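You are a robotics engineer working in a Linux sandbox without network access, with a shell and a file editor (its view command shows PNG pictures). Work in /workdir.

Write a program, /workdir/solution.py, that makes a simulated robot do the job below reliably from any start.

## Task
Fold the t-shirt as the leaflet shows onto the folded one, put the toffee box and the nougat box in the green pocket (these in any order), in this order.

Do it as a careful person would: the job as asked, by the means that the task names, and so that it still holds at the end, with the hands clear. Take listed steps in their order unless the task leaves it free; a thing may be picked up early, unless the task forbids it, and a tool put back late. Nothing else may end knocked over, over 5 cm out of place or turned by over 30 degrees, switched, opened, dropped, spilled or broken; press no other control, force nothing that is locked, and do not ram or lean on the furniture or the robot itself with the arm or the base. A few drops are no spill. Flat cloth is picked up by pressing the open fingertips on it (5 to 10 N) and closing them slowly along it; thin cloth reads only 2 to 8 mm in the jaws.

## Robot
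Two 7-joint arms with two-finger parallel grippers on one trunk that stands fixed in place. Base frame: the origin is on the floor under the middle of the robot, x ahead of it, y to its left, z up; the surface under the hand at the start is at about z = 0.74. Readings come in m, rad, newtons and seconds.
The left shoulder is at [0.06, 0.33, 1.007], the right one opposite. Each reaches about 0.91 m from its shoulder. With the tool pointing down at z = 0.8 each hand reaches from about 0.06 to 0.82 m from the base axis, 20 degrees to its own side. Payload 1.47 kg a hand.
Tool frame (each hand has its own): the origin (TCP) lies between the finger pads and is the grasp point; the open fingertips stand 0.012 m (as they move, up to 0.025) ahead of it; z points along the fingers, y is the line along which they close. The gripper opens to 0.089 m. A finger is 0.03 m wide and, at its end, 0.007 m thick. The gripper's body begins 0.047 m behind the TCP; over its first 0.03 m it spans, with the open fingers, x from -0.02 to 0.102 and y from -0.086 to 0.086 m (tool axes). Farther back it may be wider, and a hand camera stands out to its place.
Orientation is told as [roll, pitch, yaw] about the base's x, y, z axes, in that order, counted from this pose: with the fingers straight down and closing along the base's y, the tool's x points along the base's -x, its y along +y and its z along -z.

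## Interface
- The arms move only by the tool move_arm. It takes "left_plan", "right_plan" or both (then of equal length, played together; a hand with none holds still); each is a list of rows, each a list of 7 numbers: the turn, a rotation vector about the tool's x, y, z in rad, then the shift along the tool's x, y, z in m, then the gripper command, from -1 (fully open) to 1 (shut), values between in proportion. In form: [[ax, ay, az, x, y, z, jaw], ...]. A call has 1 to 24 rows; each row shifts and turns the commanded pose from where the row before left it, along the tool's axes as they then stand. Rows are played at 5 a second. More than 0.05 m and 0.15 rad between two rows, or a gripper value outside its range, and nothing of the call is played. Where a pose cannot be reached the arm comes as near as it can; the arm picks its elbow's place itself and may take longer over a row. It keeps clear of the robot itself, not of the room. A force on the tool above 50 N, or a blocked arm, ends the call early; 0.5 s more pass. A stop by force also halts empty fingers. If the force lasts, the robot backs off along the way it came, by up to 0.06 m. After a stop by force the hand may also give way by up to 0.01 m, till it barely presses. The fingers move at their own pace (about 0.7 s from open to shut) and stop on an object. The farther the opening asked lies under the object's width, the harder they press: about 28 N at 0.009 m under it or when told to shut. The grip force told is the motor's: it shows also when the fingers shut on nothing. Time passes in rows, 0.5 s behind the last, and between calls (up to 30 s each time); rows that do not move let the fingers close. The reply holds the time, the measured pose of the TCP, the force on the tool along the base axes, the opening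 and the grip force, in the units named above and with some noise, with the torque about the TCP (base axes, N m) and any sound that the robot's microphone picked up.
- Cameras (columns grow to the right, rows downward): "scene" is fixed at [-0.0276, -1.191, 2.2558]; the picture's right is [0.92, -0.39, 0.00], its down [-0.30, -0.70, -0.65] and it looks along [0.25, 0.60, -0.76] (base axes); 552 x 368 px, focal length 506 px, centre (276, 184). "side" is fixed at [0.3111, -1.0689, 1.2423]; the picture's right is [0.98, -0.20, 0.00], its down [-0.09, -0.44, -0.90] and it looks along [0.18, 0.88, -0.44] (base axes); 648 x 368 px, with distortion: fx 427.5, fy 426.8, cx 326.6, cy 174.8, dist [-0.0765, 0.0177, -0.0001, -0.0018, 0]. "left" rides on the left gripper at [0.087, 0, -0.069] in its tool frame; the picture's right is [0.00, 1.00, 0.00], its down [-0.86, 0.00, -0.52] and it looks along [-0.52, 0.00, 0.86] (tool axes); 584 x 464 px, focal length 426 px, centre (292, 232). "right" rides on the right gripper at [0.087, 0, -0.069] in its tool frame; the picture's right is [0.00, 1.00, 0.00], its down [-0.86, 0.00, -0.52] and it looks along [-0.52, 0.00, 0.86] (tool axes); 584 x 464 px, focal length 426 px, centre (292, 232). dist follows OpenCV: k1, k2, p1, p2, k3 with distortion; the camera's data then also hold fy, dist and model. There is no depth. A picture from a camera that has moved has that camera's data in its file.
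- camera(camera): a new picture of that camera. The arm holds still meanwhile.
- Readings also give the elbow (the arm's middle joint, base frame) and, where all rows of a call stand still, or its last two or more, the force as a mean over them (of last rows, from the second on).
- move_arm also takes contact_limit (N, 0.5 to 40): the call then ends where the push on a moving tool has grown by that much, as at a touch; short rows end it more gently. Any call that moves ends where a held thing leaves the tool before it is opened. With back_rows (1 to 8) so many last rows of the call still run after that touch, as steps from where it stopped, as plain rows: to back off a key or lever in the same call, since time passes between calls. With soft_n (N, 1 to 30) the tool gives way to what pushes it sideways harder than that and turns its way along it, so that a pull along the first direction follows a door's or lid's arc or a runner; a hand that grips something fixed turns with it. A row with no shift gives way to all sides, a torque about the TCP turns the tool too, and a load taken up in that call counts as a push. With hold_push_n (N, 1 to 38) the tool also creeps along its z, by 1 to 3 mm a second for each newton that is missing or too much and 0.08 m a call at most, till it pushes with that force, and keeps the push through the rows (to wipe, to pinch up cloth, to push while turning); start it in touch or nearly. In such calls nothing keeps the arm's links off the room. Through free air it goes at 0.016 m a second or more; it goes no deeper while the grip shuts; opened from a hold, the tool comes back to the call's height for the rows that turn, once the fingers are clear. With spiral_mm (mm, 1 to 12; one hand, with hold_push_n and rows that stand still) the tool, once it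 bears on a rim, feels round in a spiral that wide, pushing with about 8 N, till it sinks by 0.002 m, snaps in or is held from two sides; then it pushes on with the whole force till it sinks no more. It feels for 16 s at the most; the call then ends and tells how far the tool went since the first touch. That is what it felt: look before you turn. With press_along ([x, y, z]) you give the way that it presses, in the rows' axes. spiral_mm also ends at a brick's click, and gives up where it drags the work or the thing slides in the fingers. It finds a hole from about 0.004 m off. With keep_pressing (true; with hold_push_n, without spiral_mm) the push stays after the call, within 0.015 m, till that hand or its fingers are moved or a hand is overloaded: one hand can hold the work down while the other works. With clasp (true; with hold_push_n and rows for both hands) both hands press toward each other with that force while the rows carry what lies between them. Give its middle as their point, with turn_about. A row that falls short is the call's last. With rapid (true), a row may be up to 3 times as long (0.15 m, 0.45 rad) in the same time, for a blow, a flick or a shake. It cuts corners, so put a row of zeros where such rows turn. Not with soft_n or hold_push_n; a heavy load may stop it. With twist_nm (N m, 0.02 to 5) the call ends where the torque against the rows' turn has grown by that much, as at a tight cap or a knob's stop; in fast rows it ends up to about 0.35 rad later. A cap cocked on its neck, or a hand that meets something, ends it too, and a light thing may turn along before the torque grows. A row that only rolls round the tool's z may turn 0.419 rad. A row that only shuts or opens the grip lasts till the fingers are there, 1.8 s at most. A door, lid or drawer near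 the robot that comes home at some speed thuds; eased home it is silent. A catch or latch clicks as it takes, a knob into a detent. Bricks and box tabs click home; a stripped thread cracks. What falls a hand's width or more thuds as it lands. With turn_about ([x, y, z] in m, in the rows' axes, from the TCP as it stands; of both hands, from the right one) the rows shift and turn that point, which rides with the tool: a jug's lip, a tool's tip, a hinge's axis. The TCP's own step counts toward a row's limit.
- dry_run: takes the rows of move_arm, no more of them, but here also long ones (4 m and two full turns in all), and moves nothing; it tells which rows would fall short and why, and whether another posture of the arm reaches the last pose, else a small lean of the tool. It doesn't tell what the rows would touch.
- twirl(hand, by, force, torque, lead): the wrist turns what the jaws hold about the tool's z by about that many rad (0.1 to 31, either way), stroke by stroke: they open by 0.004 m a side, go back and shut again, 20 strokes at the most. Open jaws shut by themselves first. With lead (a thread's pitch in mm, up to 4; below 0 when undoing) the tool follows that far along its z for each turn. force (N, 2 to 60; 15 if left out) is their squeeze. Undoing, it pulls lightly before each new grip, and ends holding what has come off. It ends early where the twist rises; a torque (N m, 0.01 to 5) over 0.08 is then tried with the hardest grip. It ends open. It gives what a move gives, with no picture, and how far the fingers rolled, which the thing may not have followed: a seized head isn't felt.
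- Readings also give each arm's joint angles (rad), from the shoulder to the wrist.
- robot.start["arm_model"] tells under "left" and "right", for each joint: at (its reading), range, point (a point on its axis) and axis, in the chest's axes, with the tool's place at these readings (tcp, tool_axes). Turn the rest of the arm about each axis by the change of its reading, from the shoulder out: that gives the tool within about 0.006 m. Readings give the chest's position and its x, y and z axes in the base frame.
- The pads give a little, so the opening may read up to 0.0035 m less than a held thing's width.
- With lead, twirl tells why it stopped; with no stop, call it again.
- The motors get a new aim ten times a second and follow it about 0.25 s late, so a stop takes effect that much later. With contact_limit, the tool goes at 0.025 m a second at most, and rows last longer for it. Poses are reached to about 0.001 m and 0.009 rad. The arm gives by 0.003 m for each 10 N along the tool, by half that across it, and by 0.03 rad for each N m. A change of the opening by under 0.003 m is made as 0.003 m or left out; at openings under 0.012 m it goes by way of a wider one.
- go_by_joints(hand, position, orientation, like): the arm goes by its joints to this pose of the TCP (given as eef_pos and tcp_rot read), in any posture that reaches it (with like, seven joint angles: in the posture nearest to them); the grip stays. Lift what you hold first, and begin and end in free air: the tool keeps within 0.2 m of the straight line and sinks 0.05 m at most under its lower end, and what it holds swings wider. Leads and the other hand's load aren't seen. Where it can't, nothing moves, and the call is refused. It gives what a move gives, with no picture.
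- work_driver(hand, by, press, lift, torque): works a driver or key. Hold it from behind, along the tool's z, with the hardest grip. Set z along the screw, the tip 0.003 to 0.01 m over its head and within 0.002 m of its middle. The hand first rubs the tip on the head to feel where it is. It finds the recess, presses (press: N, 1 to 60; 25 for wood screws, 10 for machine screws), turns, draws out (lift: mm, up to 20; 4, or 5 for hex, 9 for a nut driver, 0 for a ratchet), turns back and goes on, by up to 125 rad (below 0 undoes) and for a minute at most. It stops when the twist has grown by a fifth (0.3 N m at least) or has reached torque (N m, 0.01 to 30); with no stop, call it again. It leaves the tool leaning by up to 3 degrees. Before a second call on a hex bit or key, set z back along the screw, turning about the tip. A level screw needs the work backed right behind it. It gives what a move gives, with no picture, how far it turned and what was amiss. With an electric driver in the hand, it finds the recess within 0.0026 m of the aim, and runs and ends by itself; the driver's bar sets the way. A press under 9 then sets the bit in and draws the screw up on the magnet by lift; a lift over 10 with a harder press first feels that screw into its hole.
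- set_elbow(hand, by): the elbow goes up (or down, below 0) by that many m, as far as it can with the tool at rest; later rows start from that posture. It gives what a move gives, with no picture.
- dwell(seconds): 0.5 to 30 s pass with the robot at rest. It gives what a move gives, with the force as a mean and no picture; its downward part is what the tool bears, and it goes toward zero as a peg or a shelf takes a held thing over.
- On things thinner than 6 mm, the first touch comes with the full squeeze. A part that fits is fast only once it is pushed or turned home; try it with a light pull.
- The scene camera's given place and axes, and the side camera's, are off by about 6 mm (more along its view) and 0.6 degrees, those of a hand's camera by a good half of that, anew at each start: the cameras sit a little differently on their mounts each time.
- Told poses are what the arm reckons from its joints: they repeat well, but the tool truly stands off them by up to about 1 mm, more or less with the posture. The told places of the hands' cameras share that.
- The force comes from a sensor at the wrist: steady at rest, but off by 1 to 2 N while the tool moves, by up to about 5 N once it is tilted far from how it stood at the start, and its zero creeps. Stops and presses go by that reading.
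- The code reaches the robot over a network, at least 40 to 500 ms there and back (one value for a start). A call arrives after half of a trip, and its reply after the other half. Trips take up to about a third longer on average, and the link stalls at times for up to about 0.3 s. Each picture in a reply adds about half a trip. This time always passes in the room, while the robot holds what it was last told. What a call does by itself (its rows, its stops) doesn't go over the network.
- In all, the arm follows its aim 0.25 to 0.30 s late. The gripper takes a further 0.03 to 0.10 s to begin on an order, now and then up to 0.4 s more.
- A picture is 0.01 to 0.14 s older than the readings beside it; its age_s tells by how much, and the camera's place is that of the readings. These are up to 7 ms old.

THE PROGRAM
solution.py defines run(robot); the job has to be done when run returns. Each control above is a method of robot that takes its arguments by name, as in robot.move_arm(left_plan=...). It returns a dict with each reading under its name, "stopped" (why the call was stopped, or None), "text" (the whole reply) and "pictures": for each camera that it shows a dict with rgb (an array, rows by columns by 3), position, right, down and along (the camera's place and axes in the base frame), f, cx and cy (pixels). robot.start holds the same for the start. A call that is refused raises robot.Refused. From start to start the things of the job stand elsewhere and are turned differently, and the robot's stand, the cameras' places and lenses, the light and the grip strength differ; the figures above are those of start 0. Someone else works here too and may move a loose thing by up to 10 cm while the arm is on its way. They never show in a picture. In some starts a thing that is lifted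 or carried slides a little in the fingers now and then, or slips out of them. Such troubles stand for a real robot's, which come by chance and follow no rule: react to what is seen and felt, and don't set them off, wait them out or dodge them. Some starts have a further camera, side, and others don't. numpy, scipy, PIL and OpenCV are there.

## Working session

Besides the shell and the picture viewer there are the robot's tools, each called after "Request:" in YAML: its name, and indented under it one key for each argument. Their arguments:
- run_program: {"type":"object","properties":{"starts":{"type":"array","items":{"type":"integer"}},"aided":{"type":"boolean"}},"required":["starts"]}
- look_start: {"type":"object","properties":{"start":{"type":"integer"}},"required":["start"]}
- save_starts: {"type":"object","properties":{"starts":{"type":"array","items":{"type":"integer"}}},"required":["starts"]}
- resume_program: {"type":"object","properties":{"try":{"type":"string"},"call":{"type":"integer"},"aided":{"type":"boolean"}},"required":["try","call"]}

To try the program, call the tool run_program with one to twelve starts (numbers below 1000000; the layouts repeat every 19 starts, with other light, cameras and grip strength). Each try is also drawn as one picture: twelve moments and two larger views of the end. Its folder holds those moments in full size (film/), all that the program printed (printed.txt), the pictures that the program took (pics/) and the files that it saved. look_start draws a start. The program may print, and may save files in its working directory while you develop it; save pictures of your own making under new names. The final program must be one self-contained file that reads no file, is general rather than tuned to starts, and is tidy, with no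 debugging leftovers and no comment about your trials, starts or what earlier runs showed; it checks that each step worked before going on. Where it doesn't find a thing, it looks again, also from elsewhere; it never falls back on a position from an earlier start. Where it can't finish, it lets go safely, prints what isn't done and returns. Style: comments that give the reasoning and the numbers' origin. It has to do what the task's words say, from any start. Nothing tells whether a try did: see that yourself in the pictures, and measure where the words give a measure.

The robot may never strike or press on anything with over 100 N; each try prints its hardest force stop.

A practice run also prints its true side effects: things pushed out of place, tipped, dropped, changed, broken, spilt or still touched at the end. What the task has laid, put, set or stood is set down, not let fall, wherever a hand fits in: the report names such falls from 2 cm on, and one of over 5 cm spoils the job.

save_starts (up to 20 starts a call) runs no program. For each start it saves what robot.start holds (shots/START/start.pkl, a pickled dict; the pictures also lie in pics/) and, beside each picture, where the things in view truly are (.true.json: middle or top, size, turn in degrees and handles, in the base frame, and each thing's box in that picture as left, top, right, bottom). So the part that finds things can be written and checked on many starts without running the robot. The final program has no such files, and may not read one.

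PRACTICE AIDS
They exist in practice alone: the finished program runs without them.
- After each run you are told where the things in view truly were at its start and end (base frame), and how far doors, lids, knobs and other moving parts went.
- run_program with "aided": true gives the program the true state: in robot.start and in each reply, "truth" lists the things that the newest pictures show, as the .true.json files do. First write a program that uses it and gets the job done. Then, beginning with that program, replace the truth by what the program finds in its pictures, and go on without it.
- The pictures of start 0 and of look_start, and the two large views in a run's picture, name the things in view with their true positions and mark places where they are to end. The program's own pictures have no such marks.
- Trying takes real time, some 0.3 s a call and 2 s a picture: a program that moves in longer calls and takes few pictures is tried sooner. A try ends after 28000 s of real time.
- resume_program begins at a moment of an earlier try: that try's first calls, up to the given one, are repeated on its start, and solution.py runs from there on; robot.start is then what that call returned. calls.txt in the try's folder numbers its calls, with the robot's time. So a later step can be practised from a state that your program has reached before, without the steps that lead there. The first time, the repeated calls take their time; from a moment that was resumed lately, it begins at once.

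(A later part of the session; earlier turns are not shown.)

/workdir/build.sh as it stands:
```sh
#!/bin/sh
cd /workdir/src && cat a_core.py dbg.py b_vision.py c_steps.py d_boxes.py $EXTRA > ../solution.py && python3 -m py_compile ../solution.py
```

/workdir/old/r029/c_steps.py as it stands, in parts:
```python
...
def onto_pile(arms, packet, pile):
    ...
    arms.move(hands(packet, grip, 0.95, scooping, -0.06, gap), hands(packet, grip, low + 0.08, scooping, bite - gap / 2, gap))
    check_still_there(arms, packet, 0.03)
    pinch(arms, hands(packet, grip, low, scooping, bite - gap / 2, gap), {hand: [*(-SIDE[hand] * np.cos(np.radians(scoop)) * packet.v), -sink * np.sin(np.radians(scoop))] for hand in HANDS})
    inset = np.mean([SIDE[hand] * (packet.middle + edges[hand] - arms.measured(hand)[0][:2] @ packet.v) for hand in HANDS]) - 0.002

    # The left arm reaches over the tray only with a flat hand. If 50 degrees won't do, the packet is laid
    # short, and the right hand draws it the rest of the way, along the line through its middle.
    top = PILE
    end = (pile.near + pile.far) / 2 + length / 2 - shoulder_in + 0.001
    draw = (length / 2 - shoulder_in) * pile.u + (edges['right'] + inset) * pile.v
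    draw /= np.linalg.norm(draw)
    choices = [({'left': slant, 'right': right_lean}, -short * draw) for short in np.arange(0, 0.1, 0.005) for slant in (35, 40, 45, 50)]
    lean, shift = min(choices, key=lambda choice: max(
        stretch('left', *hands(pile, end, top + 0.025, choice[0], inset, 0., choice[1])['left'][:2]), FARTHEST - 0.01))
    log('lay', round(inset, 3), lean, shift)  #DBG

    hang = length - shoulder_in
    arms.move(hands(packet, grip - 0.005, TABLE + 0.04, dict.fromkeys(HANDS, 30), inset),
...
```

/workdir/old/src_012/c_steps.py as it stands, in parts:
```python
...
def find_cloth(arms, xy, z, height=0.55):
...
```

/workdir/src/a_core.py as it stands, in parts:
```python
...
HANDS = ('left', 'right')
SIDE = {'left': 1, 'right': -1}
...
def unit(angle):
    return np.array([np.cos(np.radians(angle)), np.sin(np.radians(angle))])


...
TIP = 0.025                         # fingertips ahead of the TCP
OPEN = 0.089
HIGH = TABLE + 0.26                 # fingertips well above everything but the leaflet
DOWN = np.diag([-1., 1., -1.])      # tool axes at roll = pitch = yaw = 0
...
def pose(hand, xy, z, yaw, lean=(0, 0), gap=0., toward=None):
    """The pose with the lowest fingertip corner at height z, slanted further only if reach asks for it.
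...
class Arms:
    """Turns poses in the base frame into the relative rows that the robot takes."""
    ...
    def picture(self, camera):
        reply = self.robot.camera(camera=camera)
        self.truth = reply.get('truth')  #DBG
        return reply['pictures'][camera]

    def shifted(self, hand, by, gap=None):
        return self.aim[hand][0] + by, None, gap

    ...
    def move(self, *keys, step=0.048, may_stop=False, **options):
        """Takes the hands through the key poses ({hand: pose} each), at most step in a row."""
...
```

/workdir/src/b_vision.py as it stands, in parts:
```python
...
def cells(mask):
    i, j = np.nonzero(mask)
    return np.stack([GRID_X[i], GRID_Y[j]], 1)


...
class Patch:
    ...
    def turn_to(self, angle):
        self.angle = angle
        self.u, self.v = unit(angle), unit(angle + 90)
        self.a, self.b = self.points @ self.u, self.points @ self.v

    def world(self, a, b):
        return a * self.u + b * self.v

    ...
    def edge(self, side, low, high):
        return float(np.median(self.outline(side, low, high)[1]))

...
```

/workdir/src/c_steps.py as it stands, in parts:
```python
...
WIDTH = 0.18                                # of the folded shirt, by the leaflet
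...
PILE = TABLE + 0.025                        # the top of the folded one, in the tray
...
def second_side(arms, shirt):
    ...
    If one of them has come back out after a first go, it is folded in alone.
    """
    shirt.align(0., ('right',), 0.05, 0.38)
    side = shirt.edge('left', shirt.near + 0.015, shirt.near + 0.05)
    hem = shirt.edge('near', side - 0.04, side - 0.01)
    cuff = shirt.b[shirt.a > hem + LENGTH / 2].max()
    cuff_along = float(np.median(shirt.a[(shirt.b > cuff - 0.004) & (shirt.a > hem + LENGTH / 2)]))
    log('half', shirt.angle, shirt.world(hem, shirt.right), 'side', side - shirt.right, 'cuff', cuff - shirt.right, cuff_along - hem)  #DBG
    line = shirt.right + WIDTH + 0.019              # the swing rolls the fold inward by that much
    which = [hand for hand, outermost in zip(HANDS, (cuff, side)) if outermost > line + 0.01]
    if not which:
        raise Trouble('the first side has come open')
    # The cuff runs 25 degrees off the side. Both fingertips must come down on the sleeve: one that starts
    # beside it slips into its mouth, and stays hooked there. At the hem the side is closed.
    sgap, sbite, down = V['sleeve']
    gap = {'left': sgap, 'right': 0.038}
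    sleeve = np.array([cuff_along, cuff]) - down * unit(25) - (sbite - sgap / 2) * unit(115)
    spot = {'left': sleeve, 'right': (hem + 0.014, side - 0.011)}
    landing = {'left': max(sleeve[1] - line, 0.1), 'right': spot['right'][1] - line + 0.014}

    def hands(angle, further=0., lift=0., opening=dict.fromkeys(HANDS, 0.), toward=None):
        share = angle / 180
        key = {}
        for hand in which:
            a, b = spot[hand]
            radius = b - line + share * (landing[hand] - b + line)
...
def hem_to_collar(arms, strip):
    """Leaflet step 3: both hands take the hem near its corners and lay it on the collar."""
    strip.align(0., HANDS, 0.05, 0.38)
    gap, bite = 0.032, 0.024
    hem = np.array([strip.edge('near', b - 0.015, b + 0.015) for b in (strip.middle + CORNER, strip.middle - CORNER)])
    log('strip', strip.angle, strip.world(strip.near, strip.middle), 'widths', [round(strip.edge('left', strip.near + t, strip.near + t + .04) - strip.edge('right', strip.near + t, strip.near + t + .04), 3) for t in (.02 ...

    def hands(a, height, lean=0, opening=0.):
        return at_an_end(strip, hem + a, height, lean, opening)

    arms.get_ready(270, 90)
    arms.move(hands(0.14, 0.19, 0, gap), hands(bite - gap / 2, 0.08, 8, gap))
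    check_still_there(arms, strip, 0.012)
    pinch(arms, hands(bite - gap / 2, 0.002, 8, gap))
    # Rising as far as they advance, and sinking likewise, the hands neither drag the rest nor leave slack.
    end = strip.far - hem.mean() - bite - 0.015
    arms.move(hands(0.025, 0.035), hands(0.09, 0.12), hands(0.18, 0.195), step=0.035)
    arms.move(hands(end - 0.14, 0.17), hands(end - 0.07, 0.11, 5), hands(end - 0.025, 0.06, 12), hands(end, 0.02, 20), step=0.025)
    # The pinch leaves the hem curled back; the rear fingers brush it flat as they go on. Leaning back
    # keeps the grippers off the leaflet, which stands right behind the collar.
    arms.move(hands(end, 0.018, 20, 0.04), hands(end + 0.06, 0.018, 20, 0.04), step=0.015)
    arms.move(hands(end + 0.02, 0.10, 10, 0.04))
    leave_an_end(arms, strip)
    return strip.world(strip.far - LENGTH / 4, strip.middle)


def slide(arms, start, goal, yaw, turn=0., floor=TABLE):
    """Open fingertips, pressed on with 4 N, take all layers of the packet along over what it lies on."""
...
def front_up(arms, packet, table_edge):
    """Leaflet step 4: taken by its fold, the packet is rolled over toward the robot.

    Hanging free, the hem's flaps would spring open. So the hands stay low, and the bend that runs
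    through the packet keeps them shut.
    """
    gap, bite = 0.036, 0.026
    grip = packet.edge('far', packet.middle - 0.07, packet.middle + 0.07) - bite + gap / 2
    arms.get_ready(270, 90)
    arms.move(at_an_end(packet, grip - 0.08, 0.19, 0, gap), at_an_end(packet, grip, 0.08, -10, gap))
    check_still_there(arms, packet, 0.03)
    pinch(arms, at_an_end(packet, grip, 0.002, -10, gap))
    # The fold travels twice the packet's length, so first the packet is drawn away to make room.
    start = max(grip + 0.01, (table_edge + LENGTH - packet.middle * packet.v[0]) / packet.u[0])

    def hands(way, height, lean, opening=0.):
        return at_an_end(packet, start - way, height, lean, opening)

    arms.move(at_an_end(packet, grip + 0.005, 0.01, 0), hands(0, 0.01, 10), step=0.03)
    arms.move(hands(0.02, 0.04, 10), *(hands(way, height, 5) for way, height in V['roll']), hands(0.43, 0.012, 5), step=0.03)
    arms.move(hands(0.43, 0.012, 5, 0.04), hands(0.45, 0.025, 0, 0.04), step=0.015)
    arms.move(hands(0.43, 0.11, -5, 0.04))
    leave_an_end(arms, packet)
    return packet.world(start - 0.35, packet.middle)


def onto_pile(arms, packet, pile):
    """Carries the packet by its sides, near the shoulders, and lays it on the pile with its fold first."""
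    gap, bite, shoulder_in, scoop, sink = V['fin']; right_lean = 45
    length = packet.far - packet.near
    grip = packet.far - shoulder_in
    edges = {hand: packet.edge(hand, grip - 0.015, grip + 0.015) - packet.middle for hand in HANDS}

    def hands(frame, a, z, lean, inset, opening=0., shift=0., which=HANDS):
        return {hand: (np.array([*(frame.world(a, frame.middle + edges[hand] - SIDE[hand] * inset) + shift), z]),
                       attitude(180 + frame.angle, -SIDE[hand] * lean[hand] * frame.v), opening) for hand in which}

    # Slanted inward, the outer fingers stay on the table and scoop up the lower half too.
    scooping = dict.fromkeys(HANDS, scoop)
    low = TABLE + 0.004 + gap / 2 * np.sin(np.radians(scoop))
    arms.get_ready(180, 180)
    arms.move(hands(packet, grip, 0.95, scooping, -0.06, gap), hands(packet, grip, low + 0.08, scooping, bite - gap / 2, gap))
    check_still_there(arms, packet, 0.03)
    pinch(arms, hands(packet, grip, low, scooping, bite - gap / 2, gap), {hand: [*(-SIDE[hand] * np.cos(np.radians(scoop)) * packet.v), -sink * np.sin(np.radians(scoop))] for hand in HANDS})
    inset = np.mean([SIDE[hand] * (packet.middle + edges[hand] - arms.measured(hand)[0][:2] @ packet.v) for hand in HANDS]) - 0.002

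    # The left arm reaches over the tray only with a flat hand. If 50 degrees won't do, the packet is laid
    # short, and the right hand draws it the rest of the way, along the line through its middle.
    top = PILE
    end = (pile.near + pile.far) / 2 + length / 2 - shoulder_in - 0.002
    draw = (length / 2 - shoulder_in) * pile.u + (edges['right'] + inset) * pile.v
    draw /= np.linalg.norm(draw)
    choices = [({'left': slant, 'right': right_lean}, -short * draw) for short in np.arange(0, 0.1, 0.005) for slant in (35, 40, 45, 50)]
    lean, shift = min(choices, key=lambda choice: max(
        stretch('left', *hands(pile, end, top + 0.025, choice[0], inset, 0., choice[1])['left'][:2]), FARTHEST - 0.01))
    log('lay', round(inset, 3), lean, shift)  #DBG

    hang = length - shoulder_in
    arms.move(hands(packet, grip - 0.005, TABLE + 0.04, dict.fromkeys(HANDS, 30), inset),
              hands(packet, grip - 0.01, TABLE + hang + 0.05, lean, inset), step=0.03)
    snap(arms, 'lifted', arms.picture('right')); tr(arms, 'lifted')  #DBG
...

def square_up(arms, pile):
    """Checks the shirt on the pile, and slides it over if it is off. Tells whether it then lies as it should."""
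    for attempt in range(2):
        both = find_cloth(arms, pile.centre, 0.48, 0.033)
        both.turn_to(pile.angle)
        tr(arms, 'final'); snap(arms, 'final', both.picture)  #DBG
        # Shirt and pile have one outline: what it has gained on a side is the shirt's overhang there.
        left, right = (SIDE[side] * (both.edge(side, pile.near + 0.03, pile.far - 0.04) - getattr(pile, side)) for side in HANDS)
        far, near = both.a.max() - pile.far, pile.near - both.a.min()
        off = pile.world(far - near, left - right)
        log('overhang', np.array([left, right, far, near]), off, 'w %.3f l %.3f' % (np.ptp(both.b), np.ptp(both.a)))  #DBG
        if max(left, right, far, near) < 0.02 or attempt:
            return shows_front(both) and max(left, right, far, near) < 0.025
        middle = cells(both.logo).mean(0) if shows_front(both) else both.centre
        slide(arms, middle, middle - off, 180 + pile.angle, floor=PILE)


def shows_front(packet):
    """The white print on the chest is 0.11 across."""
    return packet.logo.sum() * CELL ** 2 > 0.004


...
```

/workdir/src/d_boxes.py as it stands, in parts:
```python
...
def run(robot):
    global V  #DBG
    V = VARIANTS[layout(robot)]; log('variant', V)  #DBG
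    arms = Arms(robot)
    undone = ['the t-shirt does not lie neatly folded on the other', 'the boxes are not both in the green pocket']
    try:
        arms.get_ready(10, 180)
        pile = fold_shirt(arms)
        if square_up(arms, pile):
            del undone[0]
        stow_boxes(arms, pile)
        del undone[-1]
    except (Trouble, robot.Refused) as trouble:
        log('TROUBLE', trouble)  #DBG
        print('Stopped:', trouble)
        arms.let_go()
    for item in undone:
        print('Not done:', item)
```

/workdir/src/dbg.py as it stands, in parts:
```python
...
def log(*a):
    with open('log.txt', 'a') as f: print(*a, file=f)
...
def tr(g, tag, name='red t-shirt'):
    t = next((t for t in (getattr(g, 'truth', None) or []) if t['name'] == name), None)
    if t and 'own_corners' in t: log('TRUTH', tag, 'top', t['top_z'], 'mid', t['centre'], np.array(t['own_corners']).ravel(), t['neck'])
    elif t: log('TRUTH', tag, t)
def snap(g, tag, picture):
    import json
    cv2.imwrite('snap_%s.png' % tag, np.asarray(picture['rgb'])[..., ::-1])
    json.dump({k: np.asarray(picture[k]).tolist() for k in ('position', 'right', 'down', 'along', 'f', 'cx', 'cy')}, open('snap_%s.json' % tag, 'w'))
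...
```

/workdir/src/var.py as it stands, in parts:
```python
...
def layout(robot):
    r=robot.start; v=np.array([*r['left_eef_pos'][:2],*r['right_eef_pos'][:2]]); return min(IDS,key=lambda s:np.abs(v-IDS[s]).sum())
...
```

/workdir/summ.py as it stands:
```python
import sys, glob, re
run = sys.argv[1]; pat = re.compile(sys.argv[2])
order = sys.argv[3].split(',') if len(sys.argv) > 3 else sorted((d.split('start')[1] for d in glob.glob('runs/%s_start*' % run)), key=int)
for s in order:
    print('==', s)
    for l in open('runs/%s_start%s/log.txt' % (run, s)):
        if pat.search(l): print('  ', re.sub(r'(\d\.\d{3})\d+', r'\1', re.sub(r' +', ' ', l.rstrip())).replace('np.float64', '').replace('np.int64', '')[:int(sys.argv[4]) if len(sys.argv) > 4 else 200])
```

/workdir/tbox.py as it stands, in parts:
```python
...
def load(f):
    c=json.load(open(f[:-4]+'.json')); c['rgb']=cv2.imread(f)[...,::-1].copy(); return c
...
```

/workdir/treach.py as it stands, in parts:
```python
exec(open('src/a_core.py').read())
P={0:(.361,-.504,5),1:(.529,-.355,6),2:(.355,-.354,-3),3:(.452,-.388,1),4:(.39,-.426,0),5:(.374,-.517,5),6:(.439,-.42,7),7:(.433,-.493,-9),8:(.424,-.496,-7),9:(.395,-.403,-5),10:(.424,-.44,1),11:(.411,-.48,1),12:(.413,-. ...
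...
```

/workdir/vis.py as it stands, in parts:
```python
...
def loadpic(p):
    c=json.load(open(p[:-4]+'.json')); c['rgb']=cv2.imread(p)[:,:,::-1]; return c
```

Request:
resume_program:
  try: "031_start0"
  call: 77
  aided: true

```text
start 0: the program ran to its end; ended at 267 s after 46 calls; force stops 0; side effects: tee is still touched; picture: runs/032_start0/film.png
truly, at the start (base frame, m): red t-shirt middle [0.451, -0.03, 0.742], its own corners (two of the hem, then the upper outer ends) [[0.219, 0.137, 0.742], [0.22, -0.196, 0.742], [0.566, -0.282, 0.743], [0.566, 0.223, 0.743]], the middle of its top edge [0.654, -0.03, 0.742], 100% lying open; toffee box middle [0.327, 0.28, 0.751], turned 23.0 degrees; green pocket top [0.54, -0.488, 0.744], turned -84.0 degrees; nougat box middle [0.463, 0.385, 0.75], turned 177.0 degrees; gift tray middle [0.399, -0.501, 0.754], turned -84.0 degrees; folded red t-shirt middle [0.361, -0.504, 0.754], turned -85.0 degrees
truly, at the end (base frame, m): red t-shirt middle [0.318, 0.007, 0.847], its own corners (two of the hem, then the upper outer ends) [[0.39, 0.011, 0.92], [0.409, 0.051, 0.742], [0.357, -0.018, 0.748], [0.333, -0.016, 0.844]], the middle of its top edge [0.406, 0.01, 0.892], 16% lying open; toffee box middle [0.327, 0.28, 0.751], turned 23.0 degrees; green pocket top [0.54, -0.488, 0.744], turned -84.0 degrees; nougat box middle [0.463, 0.385, 0.75], turned 177.0 degrees; folded red t-shirt middle [0.361, -0.505, 0.754], turned -85.0 degrees; gift tray middle [0.399, -0.501, 0.754], turned -84.0 degrees; folding leaflet middle [0.763, -0.41, 0.873], turned -88.0 degrees
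```

Request:
resume_program:
  try: "031_start0"
  call: 88
  aided: true

```text
start 0: the program ran to its end; ended at 284 s after 46 calls; force stops 0; side effects: none; picture: runs/033_start0/film.png
truly, at the start (base frame, m): red t-shirt middle [0.451, -0.03, 0.742], its own corners (two of the hem, then the upper outer ends) [[0.219, 0.137, 0.742], [0.22, -0.196, 0.742], [0.566, -0.282, 0.743], [0.566, 0.223, 0.743]], the middle of its top edge [0.654, -0.03, 0.742], 100% lying open; toffee box middle [0.327, 0.28, 0.751], turned 23.0 degrees; green pocket top [0.54, -0.488, 0.744], turned -84.0 degrees; nougat box middle [0.463, 0.385, 0.75], turned 177.0 degrees; gift tray middle [0.399, -0.501, 0.754], turned -84.0 degrees; folded red t-shirt middle [0.361, -0.504, 0.754], turned -85.0 degrees
truly, at the end (base frame, m): red t-shirt middle [0.35, -0.509, 0.776], its own corners (two of the hem, then the upper outer ends) [[0.446, -0.465, 0.767], [0.45, -0.543, 0.77], [0.365, -0.463, 0.777], [0.393, -0.553, 0.786]], the middle of its top edge [0.464, -0.497, 0.766], 28% lying open; toffee box middle [0.327, 0.28, 0.751], turned 23.0 degrees; green pocket top [0.54, -0.488, 0.744], turned -84.0 degrees; nougat box middle [0.463, 0.385, 0.75], turned 177.0 degrees; folded red t-shirt middle [0.361, -0.505, 0.754], turned -85.0 degrees; gift tray middle [0.399, -0.501, 0.754], turned -84.0 degrees; folding leaflet middle [0.763, -0.41, 0.873], turned -88.0 degrees
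```

```bash
cd /workdir; grep -E "^felt|^TRUTH" runs/033_start0/log.txt | cut -c1-140; python3 -c "
import cv2,numpy as np
cv2.imwrite('v/a.png',np.hstack([cv2.imread('runs/033_start0/snap_%s0.png'%t) for t in ('low','pat')]))"
```

```text
TRUTH low top 0.807 mid [0.351, -0.508, 0.781] [ 0.443 -0.466  0.767  0.447 -0.539  0.771  0.363 -0.465  0.788  0.393 -0.551  0.79 ] [0.463,
felt -0.08 [np.float64(0.776), np.float64(0.772), np.float64(0.775)]
felt -0.03 [np.float64(0.776), np.float64(0.775), np.float64(0.775)]
felt 0.02 [np.float64(0.778), np.float64(0.776), np.float64(0.776)]
felt 0.06 [np.float64(0.778), np.float64(0.773), np.float64(0.775)]
TRUTH pat top 0.794 mid [0.35, -0.509, 0.776] [ 0.446 -0.465  0.767  0.45  -0.543  0.77   0.365 -0.463  0.777  0.393 -0.553  0.786] [0.464, 
```

View /workdir/v/a.png

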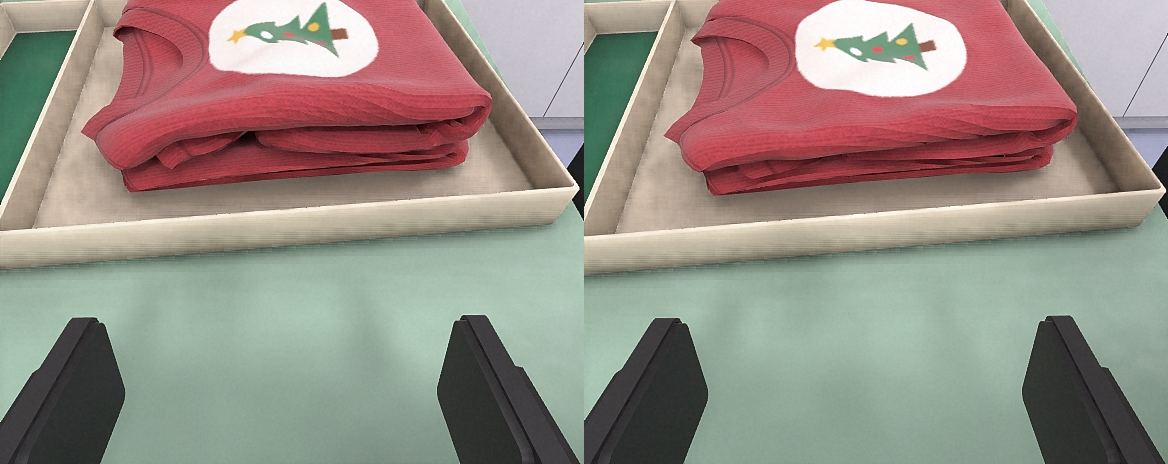

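```bash
cd /workdir && python3 - <<'E'
p='src/c_steps.py'; s=open(p).read()
old=s[s.index('def square_up('):s.index('def shows_front(')]
new='''def pat_down(arms, pile):
    """The grips leave the folds bulging; light presses crease them, and take 0.01 off the shirt's height."""
    def at(a, b, height):
        return {'right': pose('right', pile.centre + pile.world(a, b), PILE + height, 180 + pile.angle, gap=V['pat'][0])}

    arms.move(at(0, 0, 0.12))
    for b in V['pat'][1]:
        for a in V['pat'][2]:
            arms.move({'right': (arms.aim['right'][0] * [1, 1, 0] + [0, 0, PILE + 0.06], None, None)}, at(a, b, 0.06), at(a, b, 0.035), may_stop=True)
            arms.move(at(a, b, 0), step=0.01, contact_limit=V['pat'][3], may_stop=True)
    arms.move({'right': arms.shifted('right', [0, 0, 0.12])}, may_stop=True)


def overhangs(arms, pile):
    """Shirt and pile have one outline: what it has gained on a side is the shirt's overhang there.

    Returns that outline, and the overhangs at its far, near, left and right side.
    """
    both = find_cloth(arms, pile.centre, 0.48, 0.033)
    both.turn_to(pile.angle)
    left, right = (SIDE[side] * (both.edge(side, pile.near + 0.03, pile.far - 0.04) - getattr(pile, side)) for side in HANDS)
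    tr(arms, 'final'); snap(arms, 'final', both.picture)  #DBG
    log('overhang', np.array([left, right, both.a.max() - pile.far, pile.near - both.a.min()]), 'w %.3f l %.3f' % (np.ptp(both.b), np.ptp(both.a)))  #DBG
    return both, (both.a.max() - pile.far, pile.near - both.a.min(), left, right)


def square_up(arms, pile):
    """Neatens the shirt on the pile, and tells whether it then lies within the 0.025 that is allowed."""
    both, (far, near, left, right) = overhangs(arms, pile)
    if max(far, near, left, right) > 0.02:          # sliding can wrinkle it, so less is left alone
        middle = cells(both.logo).mean(0) if shows_front(both) else both.centre
        slide(arms, middle, middle - 0.7 * pile.world(far - near, left - right), 180 + pile.angle, floor=PILE)
    pat_down(arms, pile)
    both, sides = overhangs(arms, pile)
    return shows_front(both) and max(sides) < 0.025


'''
s=s.replace(old,new)
s=s.replace("shoulder_in - 0.002\n","shoulder_in + 0.001\n")
open(p,'w').write(s)
E
grep -E "^packet" runs/031_start0/log.txt | tail -2; for s in 11 1 0 12; do grep -E "^packet" runs/031_start$s/log.txt | cut -c1-70 | tail -3 | sed -n '1p;3p' | tr '\n' ' '; echo; done
cat > src/x3.py <<'E'
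def next_variant():
    import fcntl
    with open('/workdir/queue.txt', 'r+') as f:
        fcntl.flock(f, fcntl.LOCK_EX); L = f.read().strip().split('\n'); f.seek(0); f.truncate(); f.write('\n'.join(L[1:]) + '\n')
    return eval(L[0])
def run(robot):
    global V
    V=next_variant(); log('variant',V)
    arms = Arms(robot)
    class P(Patch):
        def __init__(s): pass
    pile=P(); pile.centre=np.array([.357,-.504]); pile.angle=5.; pile.u,pile.v=unit(5),unit(95)
    a,b=pile.centre@pile.u,pile.centre@pile.v
    pile.near,pile.far,pile.left,pile.right=a-.109,a+.109,b+.088,b-.088
    square_up(arms,pile)
    c=pile.centre; yaw,ln,d=90,70,.2; ahead=unit(yaw-180)
    arms.move({'right':pose('right',c-.1*ahead,.95,yaw,40*ahead,OPEN)},{'right':pose('right',c-d*ahead,.79,yaw,ln*ahead,OPEN)},may_stop=True)
    snap(arms,'low',arms.picture('right'))
E
EXTRA=x3.py ./build.sh; cat > queue.txt <<'E'
dict(pat=(.04,(.05,-.05),(.07,.02,-.03,-.085),4))
dict(pat=(.05,(.048,-.048),(.07,.03,-.01,-.05,-.09),7))
dict(pat=(.03,(0,.06,-.06),(.065,.015,-.035,-.09),5))
E
```

```text
packet 6.4 [ 0.361 -0.501] w 0.176 maxw 0.180 maxl 0.219 logo [ 0.344 -0.502]
packet -1.2 [ 0.311 -0.03 ] w 0.187 maxw 0.191 maxl 0.227 logo [ 0.303 -0.027]
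packet -1.2 [ 0.472 -0.048] w 0.174 maxw 0.176 maxl 0.216 logo None packet -4.0 [ 0.354 -0.047] w 0.175 maxw 0.182 maxl 0.229 logo [ 0.35  
packet -4.4 [ 0.486 -0.036] w 0.177 maxw 0.181 maxl 0.215 logo None packet -5.9 [ 0.466 -0.034] w 0.179 maxw 0.183 maxl 0.226 logo [ 0.461 
packet -0.8 [ 0.483 -0.033] w 0.184 maxw 0.187 maxl 0.217 logo None packet -1.2 [ 0.311 -0.03 ] w 0.187 maxw 0.191 maxl 0.227 logo [ 0.303 
packet 3.3 [ 0.482 -0.083] w 0.186 maxw 0.189 maxl 0.217 logo None packet 2.7 [ 0.365 -0.087] w 0.185 maxw 0.190 maxl 0.227 logo [ 0.356  
```

Request:
resume_program:
  try: "031_start0"
  call: 88
  aided: true

```text
start 0: the program ran to its end; ended at 247 s after 24 calls; force stops 0; side effects: none; picture: runs/034_start0/film.png
truly, at the start (base frame, m): red t-shirt middle [0.451, -0.03, 0.742], its own corners (two of the hem, then the upper outer ends) [[0.219, 0.137, 0.742], [0.22, -0.196, 0.742], [0.566, -0.282, 0.743], [0.566, 0.223, 0.743]], the middle of its top edge [0.654, -0.03, 0.742], 100% lying open; toffee box middle [0.327, 0.28, 0.751], turned 23.0 degrees; green pocket top [0.54, -0.488, 0.744], turned -84.0 degrees; nougat box middle [0.463, 0.385, 0.75], turned 177.0 degrees; gift tray middle [0.399, -0.501, 0.754], turned -84.0 degrees; folded red t-shirt middle [0.361, -0.504, 0.754], turned -85.0 degrees
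truly, at the end (base frame, m): red t-shirt middle [0.353, -0.509, 0.776], its own corners (two of the hem, then the upper outer ends) [[0.446, -0.466, 0.767], [0.449, -0.542, 0.77], [0.366, -0.463, 0.778], [0.397, -0.552, 0.786]], the middle of its top edge [0.468, -0.497, 0.766], 28% lying open; toffee box middle [0.327, 0.28, 0.751], turned 23.0 degrees; green pocket top [0.54, -0.488, 0.744], turned -84.0 degrees; nougat box middle [0.463, 0.385, 0.75], turned 177.0 degrees; folded red t-shirt middle [0.361, -0.505, 0.754], turned -85.0 degrees; gift tray middle [0.399, -0.501, 0.754], turned -84.0 degrees; folding leaflet middle [0.763, -0.41, 0.873], turned -88.0 degrees
```

Request:
resume_program:
  try: "031_start0"
  call: 88
  aided: true

```text
start 0: the program ran to its end; ended at 253 s after 28 calls; force stops 0; side effects: none; picture: runs/035_start0/film.png
truly, at the start (base frame, m): red t-shirt middle [0.451, -0.03, 0.742], its own corners (two of the hem, then the upper outer ends) [[0.219, 0.137, 0.742], [0.22, -0.196, 0.742], [0.566, -0.282, 0.743], [0.566, 0.223, 0.743]], the middle of its top edge [0.654, -0.03, 0.742], 100% lying open; toffee box middle [0.327, 0.28, 0.751], turned 23.0 degrees; green pocket top [0.54, -0.488, 0.744], turned -84.0 degrees; nougat box middle [0.463, 0.385, 0.75], turned 177.0 degrees; gift tray middle [0.399, -0.501, 0.754], turned -84.0 degrees; folded red t-shirt middle [0.361, -0.504, 0.754], turned -85.0 degrees
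truly, at the end (base frame, m): red t-shirt middle [0.353, -0.508, 0.776], its own corners (two of the hem, then the upper outer ends) [[0.447, -0.466, 0.768], [0.45, -0.54, 0.77], [0.367, -0.462, 0.778], [0.397, -0.551, 0.787]], the middle of its top edge [0.468, -0.496, 0.766], 28% lying open; toffee box middle [0.327, 0.28, 0.751], turned 23.0 degrees; green pocket top [0.54, -0.488, 0.744], turned -84.0 degrees; nougat box middle [0.463, 0.385, 0.75], turned 177.0 degrees; folded red t-shirt middle [0.362, -0.505, 0.754], turned -85.0 degrees; gift tray middle [0.399, -0.501, 0.754], turned -84.0 degrees; folding leaflet middle [0.763, -0.41, 0.873], turned -88.0 degrees
```

Request:
resume_program:
  try: "031_start0"
  call: 88
  aided: true

```text
start 0: the program ran to its end; ended at 261 s after 32 calls; force stops 0; side effects: none; picture: runs/036_start0/film.png
truly, at the start (base frame, m): red t-shirt middle [0.451, -0.03, 0.742], its own corners (two of the hem, then the upper outer ends) [[0.219, 0.137, 0.742], [0.22, -0.196, 0.742], [0.566, -0.282, 0.743], [0.566, 0.223, 0.743]], the middle of its top edge [0.654, -0.03, 0.742], 100% lying open; toffee box middle [0.327, 0.28, 0.751], turned 23.0 degrees; green pocket top [0.54, -0.488, 0.744], turned -84.0 degrees; nougat box middle [0.463, 0.385, 0.75], turned 177.0 degrees; gift tray middle [0.399, -0.501, 0.754], turned -84.0 degrees; folded red t-shirt middle [0.361, -0.504, 0.754], turned -85.0 degrees
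truly, at the end (base frame, m): red t-shirt middle [0.352, -0.508, 0.776], its own corners (two of the hem, then the upper outer ends) [[0.447, -0.466, 0.767], [0.45, -0.541, 0.77], [0.366, -0.462, 0.777], [0.396, -0.553, 0.784]], the middle of its top edge [0.468, -0.496, 0.766], 28% lying open; toffee box middle [0.327, 0.28, 0.751], turned 23.0 degrees; green pocket top [0.54, -0.488, 0.744], turned -84.0 degrees; nougat box middle [0.463, 0.385, 0.75], turned 177.0 degrees; folded red t-shirt middle [0.362, -0.505, 0.754], turned -85.0 degrees; gift tray middle [0.399, -0.501, 0.754], turned -84.0 degrees; folding leaflet middle [0.763, -0.41, 0.873], turned -88.0 degrees
```

```bash
cd /workdir; for r in 034 035 036; do grep -E "^variant|^overhang|^TRUTH" runs/${r}_start0/log.txt | cut -c1-140; grep -E "^pat_down" runs/${r}_start0/log.txt | awk '{for(i=1;i<=NF;i++) if($i=="gap") printf "%s ", $(i-1)}'; echo; done; python3 -c "
import cv2,numpy as np,vis
rows=[]
for r in ('034','035','036'):
  p=vis.loadpic('runs/%s_start0/snap_final.png'%r)
  t=vis.top(p,.78,.357-.15,.357+.15,-.504-.15,-.504+.15,.001,False)[:296,:296]
  rows.append(np.vstack([cv2.imread('runs/%s_start0/snap_low.png'%r)[:260,42:542],np.pad(t,((0,0),(102,102),(0,0)))]))
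cv2.imwrite('v/a.png',np.hstack(rows))"
```

```text
variant {'pat': (0.04, (0.05, -0.05), (0.07, 0.02, -0.03, -0.085), 4)}
TRUTH final top 0.807 mid [0.351, -0.508, 0.781] [ 0.443 -0.466  0.767  0.447 -0.539  0.771  0.363 -0.465  0.788  0.393 -0.551  0.79 ] [0.46
overhang [ 0.008  0.009  0.009 -0.004] w 0.197 l 0.224
TRUTH final top 0.795 mid [0.353, -0.509, 0.776] [ 0.446 -0.466  0.767  0.449 -0.542  0.77   0.366 -0.463  0.778  0.397 -0.552  0.786] [0.46
overhang [ 0.008  0.009  0.013 -0.002] w 0.198 l 0.229
0.0] 0.1] 2.1] 0.0] 2.7] 0.0] 3.0] -0.2] 0.7] -0.1] 2.3] 0.4] 3.5] 0.2] 3.3] -0.2] 1.6] 0.1] 
variant {'pat': (0.05, (0.048, -0.048), (0.07, 0.03, -0.01, -0.05, -0.09), 7)}
TRUTH final top 0.807 mid [0.351, -0.508, 0.781] [ 0.443 -0.466  0.767  0.447 -0.539  0.771  0.363 -0.465  0.788  0.393 -0.551  0.79 ] [0.46
overhang [ 0.008  0.009  0.009 -0.004] w 0.197 l 0.224
TRUTH final top 0.795 mid [0.353, -0.508, 0.776] [ 0.447 -0.466  0.768  0.45  -0.54   0.77   0.367 -0.462  0.778  0.397 -0.551  0.787] [0.46
overhang [ 0.007  0.009  0.014 -0.002] w 0.197 l 0.231
0.0] 0.0] 3.2] 0.0] 3.7] -0.5] 3.4] -0.3] 3.5] -0.1] 3.7] 0.2] 3.9] 0.1] 3.6] 0.0] 3.7] -0.3] 3.6] -0.1] 4.3] 0.4] 
variant {'pat': (0.03, (0, 0.06, -0.06), (0.065, 0.015, -0.035, -0.09), 5)}
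TRUTH final top 0.807 mid [0.351, -0.508, 0.781] [ 0.443 -0.466  0.767  0.447 -0.539  0.771  0.363 -0.465  0.788  0.393 -0.551  0.79 ] [0.46
overhang [ 0.008  0.009  0.009 -0.004] w 0.197 l 0.224
TRUTH final top 0.792 mid [0.352, -0.508, 0.776] [ 0.447 -0.466  0.767  0.45  -0.541  0.77   0.366 -0.462  0.777  0.396 -0.553  0.784] [0.46
overhang [ 0.008  0.009  0.015 -0.001] w 0.198 l 0.232
0.4] -0.1] 2.5] 0.0] 3.4] 0.0] 2.4] 0.0] 3.3] 0.1] 3.0] -0.1] 3.5] 0.2] 3.4] -0.6] 3.3] -0.2] 2.7] 0.0] 2.7] 0.4] 3.2] 0.1] 3.0] -0.6] 
```

View /workdir/v/a.png

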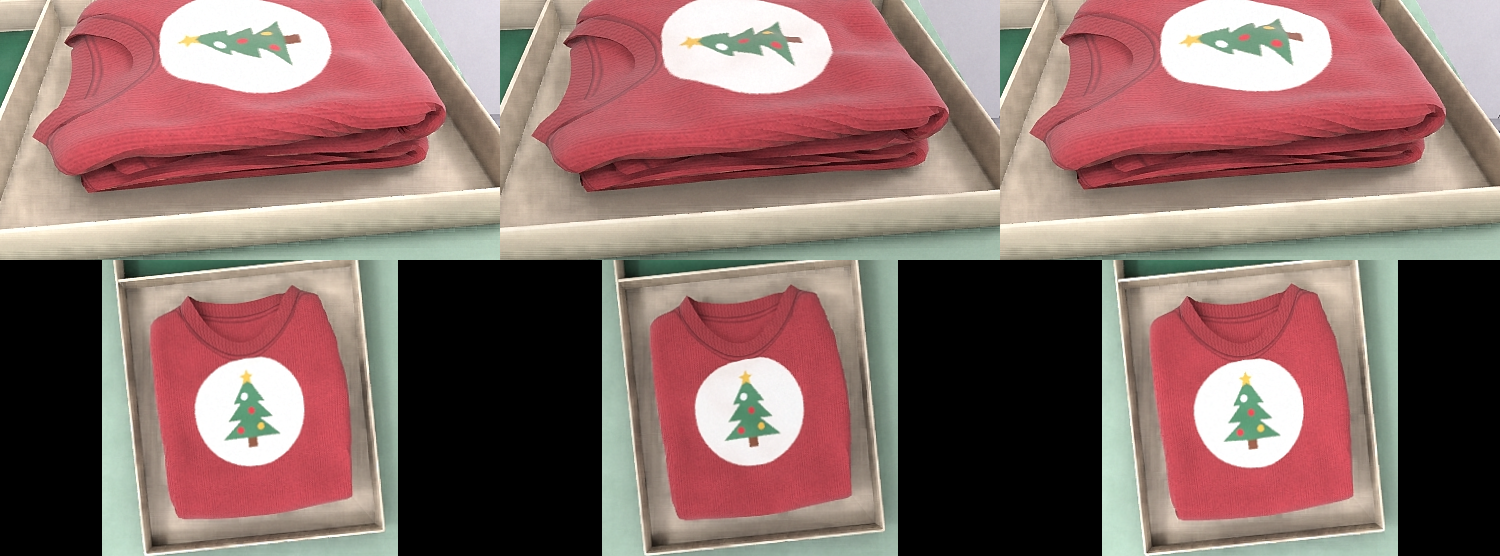

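```bash
cd /workdir && python3 - <<'E'
import glob,re,numpy as np
R=[]
for d in sorted(glob.glob('runs/031_start*')+glob.glob('runs/029_start*')+glob.glob('runs/021_start*')):
    L=open(d+'/log.txt').read()
    m=re.search(r'^half (\S+) \[(.*?)\] side (\S+) cuff (\S+)',L,re.M); w=re.search(r'widths (\[.*?\]) max (\S+)',L)
    sh=re.search(r'^shirt (\S+) \[(.*?)\] width (\S+)',L,re.M)
    if not(m and w): continue
    W=eval(w[1]); x,y=map(float,m[2].split())
    R.append([int(d[5:8]),int(d.split('start')[1]),float(m[3]),float(m[4]),x,y,float(sh[3]),*W,float(w[2])])
R=np.array(R); np.set_printoptions(precision=3,suppress=True,linewidth=200)
print(R[np.argsort(R[:,2])][:, [0,1,2,3,4,6,7,9,11,12]])
for k,c in ((7,2),(9,2),(11,3),(11,2)):
    A=np.c_[np.ones(len(R)),R[:,c]-R[:,c].mean()]; b=np.linalg.lstsq(A,R[:,k],rcond=None)[0]; print(k,c,R[:,c].mean(),b,R[:,k].std(),(R[:,k]-A@b).std())
E
```

```text
[[31.    16.     0.237  0.336  0.223  0.326  0.182  0.178  0.181  0.186]
 [29.     6.     0.238  0.337  0.269  0.325  0.183  0.187  0.183  0.191]
 [29.    16.     0.239  0.334  0.225  0.326  0.179  0.185  0.184  0.189]
 [31.     8.     0.241  0.339  0.267  0.33   0.186  0.179  0.171  0.191]
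 [31.    18.     0.242  0.328  0.381  0.329  0.167  0.17   0.169  0.173]
 [29.     5.     0.244  0.334  0.22   0.328  0.173  0.181  0.181  0.184]
 [21.    18.     0.244  0.328  0.381  0.329  0.178  0.174  0.165  0.18 ]
 [29.    18.     0.244  0.325  0.384  0.33   0.177  0.173  0.168  0.178]
 [21.     0.     0.244  0.343  0.222  0.331  0.183  0.188  0.188  0.193]
 [31.    11.     0.247  0.332  0.273  0.325  0.175  0.172  0.166  0.177]
 [29.    11.     0.247  0.335  0.275  0.325  0.178  0.18   0.18   0.183]
 [21.     1.     0.248  0.336  0.375  0.33   0.174  0.175  0.169  0.176]
 [31.     1.     0.248  0.338  0.377  0.33   0.179  0.177  0.172  0.181]
 [31.    13.     0.248  0.338  0.318  0.33   0.18   0.178  0.174  0.183]
 [29.    13.     0.249  0.336  0.322  0.33   0.179  0.189  0.186  0.19 ]
 [31.     2.     0.249  0.338  0.196  0.331  0.181  0.179  0.177  0.186]
 [21.     8.     0.25   0.334  0.274  0.33   0.175  0.184  0.178  0.184]
 [29.     4.     0.251  0.344  0.219  0.33   0.182  0.184  0.183  0.188]
 [31.     0.     0.251  0.345  0.225  0.331  0.185  0.185  0.181  0.188]
 [21.     9.     0.252  0.343  0.212  0.329  0.184  0.183  0.182  0.187]
 [21.     7.     0.252  0.346  0.288  0.329  0.182  0.178  0.176  0.187]
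 [29.    15.     0.252  0.345  0.224  0.332  0.176  0.18   0.182  0.184]
 [31.     7.     0.253  0.344  0.288  0.329  0.182  0.183  0.182  0.187]
 [21.     2.     0.253  0.344  0.196  0.331  0.175  0.18   0.177  0.181]
 [21.    13.     0.254  0.344  0.318  0.33   0.18   0.175  0.17   0.181]
 [21.    15.     0.255  0.347  0.227  0.332  0.175  0.177  0.173  0.18 ]
 [29.    14.     0.256  0.344  0.223  0.333  0.187  0.186  0.185  0.19 ]
 [29.    10.     0.256  0.346  0.269  0.332  0.173  0.183  0.182  0.186]
 [31.    15.     0.256  0.346  0.228  0.332  0.172  0.184  0.183  0.188]
 [31.    12.     0.257  0.346  0.274  0.33   0.187  0.185  0.179  0.191]
 [21.    14.     0.257  0.345  0.223  0.334  0.175  0.177  0.177  0.179]
 [21.    12.     0.257  0.344  0.275  0.33   0.187  0.185  0.181  0.189]
 [31.    17.     0.265  0.358  0.221  0.335  0.186  0.189  0.191  0.194]
 [29.    17.     0.265  0.357  0.223  0.335  0.187  0.189  0.194  0.196]
 [21.     3.     0.27   0.346  0.275  0.333  0.181  0.183  0.182  0.186]]
7 2 0.25060227464891793 [0.18  0.158] 0.00497586009384 0.004835183410637023
9 2 0.25060227464891793 [0.181 0.237] 0.005019960159204456 0.004700631266542538
11 3 0.34072862509913654 [0.179 0.604] 0.006820497318632224 0.005274278116929568
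11 2 0.25060227464891793 [0.179 0.358] 0.006820497318632224 0.006279957669133189
```

```bash
cd /workdir && python3 - <<'E'
p='src/c_steps.py'; s=open(p).read()
def rep(a,b):
    global s
    assert s.count(a)==1,(a,s.count(a)); s=s.replace(a,b)
rep("line = shirt.right + WIDTH + 0.019 ","line = shirt.right + WIDTH + 0.017 ")
rep('''    sgap, sbite, down = V['sleeve']
    gap = {'left': sgap, 'right': 0.038}
    sleeve = np.array([cuff_along, cuff]) - down * unit(25) - (sbite - sgap / 2) * unit(115)
''','''    gap = {'left': 0.034, 'right': 0.038}
    sleeve = np.array([cuff_along, cuff]) - 0.02 * unit(25) - (gap['left'] / 2 + FINGER) * unit(115)
''')
rep("end = strip.far - hem.mean() - bite - 0.015","end = strip.far - hem.mean() - bite - 0.008")
rep("hands(end + 0.06, 0.018, 20, 0.04)","hands(end + 0.055, 0.018, 20, 0.04)")
rep('''    arms.move(hands(0.02, 0.04, 10), *(hands(way, height, 5) for way, height in V['roll']), hands(0.43, 0.012, 5), step=0.03)
''','''    # From 0.35 on it is an arc about the collar. That pulls the packet taut while it is still off the
    # table; any later, and its weight would trap the collar's tips beneath it.
    arc = ((0.08, 0.095), (0.18, 0.13), (0.28, 0.15), (0.35, 0.14), (0.395, 0.09), (0.42, 0.04), (0.43, 0.012))
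    arms.move(hands(0.02, 0.04, 10), *(hands(way, height, 5) for way, height in arc), step=0.03)
''')
rep("gap, bite, shoulder_in, scoop, sink = V['fin']; right_lean = 45","gap, bite, shoulder_in, scoop = 0.056, 0.046, 0.072, 19")
rep("-sink * np.sin","-0.5 * np.sin"); rep("'right': right_lean}","'right': 45}")
old=s[s.index('def pat_down('):s.index('def overhangs(')]
rep(old,'''def pat_down(arms, pile):
    """The grips leave the folds bulging. Light presses, a hand's width apart, crease them flat."""
    def at(a, b, height):
        return {'right': pose('right', pile.centre + pile.world(a, b), PILE + height, 180 + pile.angle, gap=0.025)}

    arms.move(at(0, 0, 0.12))
    for a in (-0.085, -0.035, 0.015, 0.06):
        for b in (0, 0.06, -0.06):
            arms.move(at(a, b, 0.06), at(a, b, 0.035))
            arms.move(at(a, b, 0), step=0.01, contact_limit=4, may_stop=True)
            arms.move(at(a, b, 0.06), may_stop=True)
    arms.move(at(0, 0, 0.12))


''')
open(p,'w').write(s)
p='src/a_core.py'; s=open(p).read()
rep("OPEN = 0.089\n","FINGER = 0.007                      # thickness of a fingertip\nOPEN = 0.089\n")
open(p,'w').write(s)
p='src/d_boxes.py'; s=open(p).read()
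rep('''    global V  #DBG
    V = VARIANTS[layout(robot)]; log('variant', V)  #DBG
''','')
open(p,'w').write(s)
E
./build.sh; ls shots | tr '\n' ' '; python3 - <<'E'
import pickle,glob
for f in sorted(glob.glob('/workdir/shots/*/start.pkl'))[:40:3]:
    d=pickle.load(open(f,'rb')); print(f.split('/')[3], d.get('chest position'), end='; ')
E
```

```text
0 1 10 11 12 13 14 15 16 17 18 2 3 4 5 6 7 8 9 0 [-0.0002, 0.0001, 1.007]; 11 [-0.0002, -0.0, 1.0069]; 14 [0.0001, 0.0002, 1.0069]; 17 [-0.0001, -0.0001, 1.0071]; 3 [0.0001, 0.0001, 1.007]; 6 [-0.0, 0.0001, 1.007]; 9 [0.0001, -0.0, 1.0071]; 
```

Request:
resume_program:
  try: "029_start2"
  call: 27
  aided: true

```text
start 2: the program ran to its end; ended at 460 s after 223 calls; force stops 0; side effects: none; picture: runs/037_start2/film.png
truly, at the start (base frame, m): red t-shirt middle [0.425, 0.097, 0.742], its own corners (two of the hem, then the upper outer ends) [[0.195, 0.266, 0.742], [0.192, -0.067, 0.742], [0.537, -0.156, 0.743], [0.542, 0.348, 0.743]], the middle of its top edge [0.628, 0.095, 0.742], 100% lying open; toffee box middle [0.385, 0.421, 0.751], turned 1.0 degrees; green pocket top [0.534, -0.363, 0.744], turned -93.0 degrees; nougat box middle [0.572, 0.394, 0.75], turned 129.0 degrees; gift tray middle [0.393, -0.356, 0.754], turned -93.0 degrees; folded red t-shirt middle [0.355, -0.354, 0.754], turned -93.0 degrees; folding leaflet middle [0.746, -0.304, 0.873], turned -86.0 degrees
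truly, at the end (base frame, m): red t-shirt middle [0.34, -0.355, 0.777], its own corners (two of the hem, then the upper outer ends) [[0.437, -0.317, 0.766], [0.431, -0.393, 0.77], [0.32, -0.338, 0.77], [0.389, -0.408, 0.784]], the middle of its top edge [0.468, -0.363, 0.766], 27% lying open; toffee box middle [0.539, -0.315, 0.755], turned -93.0 degrees; green pocket top [0.537, -0.363, 0.744], turned -93.0 degrees; nougat box middle [0.533, -0.423, 0.754], turned 87.0 degrees; gift tray middle [0.396, -0.356, 0.754], turned -93.0 degrees; folded red t-shirt middle [0.358, -0.353, 0.754], turned -93.0 degrees; folding leaflet middle [0.746, -0.304, 0.873], turned -86.0 degrees
```

```bash
cd /workdir; python3 summ.py 037 '^(TRUTH (second|hem|packet|flip|final)|half|strip|swung|overhang|MISHAP|TROUBLE|stowed)' 2 170; cat runs/037_start2/printed.txt; python3 snaps.py 037 second_side,hem_to_collar,packet,flipped,final 0.76 0.25 300 2
```

```text
== 2
   TRUTH second_side top 0.777 mid [0.416, 0.055, 0.747] [0.194 0.033 0.75 0.191 0.073 0.753 0.474 0.221 0.751 0.534 0.099 0.747] [0.617, 0.042, 0.742]
   half -3.066 [ 0.178 -0.033] side 0.170 cuff 0.274 0.274
   swung 0.003
   TRUTH hem_to_collar top 0.776 mid [0.415, 0.046, 0.748] [0.194 0.033 0.75 0.191 0.072 0.752 0.475 0.031 0.756 0.536 0.1 0.745] [0.617, 0.042, 0.742]
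   strip -2.548 [0.184 0.05 ] widths [0.173, 0.169, 0.167, 0.173, 0.17] max 0.177 len 0.446
   TRUTH packet top 0.781 mid [0.506, 0.04, 0.753] [0.625 0.013 0.745 0.625 0.061 0.744 0.48 0.026 0.75 0.533 0.1 0.745] [0.615, 0.044, 0.742]
   TRUTH packet top 0.783 mid [0.491, 0.03, 0.753] [ 0.375 0.07 0.745 0.372 0.02 0.745 0.519 0.044 0.749 0.458 -0.027 0.745] [0.381, 0.038, 0.742]
   TRUTH flipped top 0.789 mid [0.258, 0.056, 0.754] [ 0.361 0.085 0.742 0.343 0.012 0.745 0.234 0.078 0.745 0.304 -0.002 0.768] [0.376, 0.034, 0.742]
   TRUTH final top 0.813 mid [0.337, -0.357, 0.781] [ 0.43 -0.316 0.766 0.426 -0.391 0.77 0.315 -0.338 0.77 0.387 -0.407 0.79 ] [0.463, -0.365, 0.766]
   overhang [ 0.002 -0.001 0.014 0.004] w 0.187 l 0.238
   TRUTH final top 0.8 mid [0.338, -0.356, 0.777] [ 0.434 -0.318 0.766 0.429 -0.394 0.77 0.317 -0.339 0.77 0.388 -0.409 0.784] [0.465, -0.364, 0.766]
   overhang [ 0.003 -0. 0.016 0.007] w 0.189 l 0.242
   MISHAP the box is not in the fingers
   stowed [(array([-0.104, -0.022]), (0.0), 0.034)]
   MISHAP the arm was stopped in row 11 (left hand): the held thing left the tool; the commanded pose is now the measured one
   MISHAP the arm was stopped in row 11 (right hand): the held thing left the tool; the commanded pose is now the measured one
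   MISHAP the arm was stopped in row 2 (right hand): the held thing left the tool; the commanded pose is now the measured one
   stowed [(array([0.011, 0.087]), (-0.001), 0.041), (array([-0.103, -0.02 ]), (-0.001), 0.034)]
```

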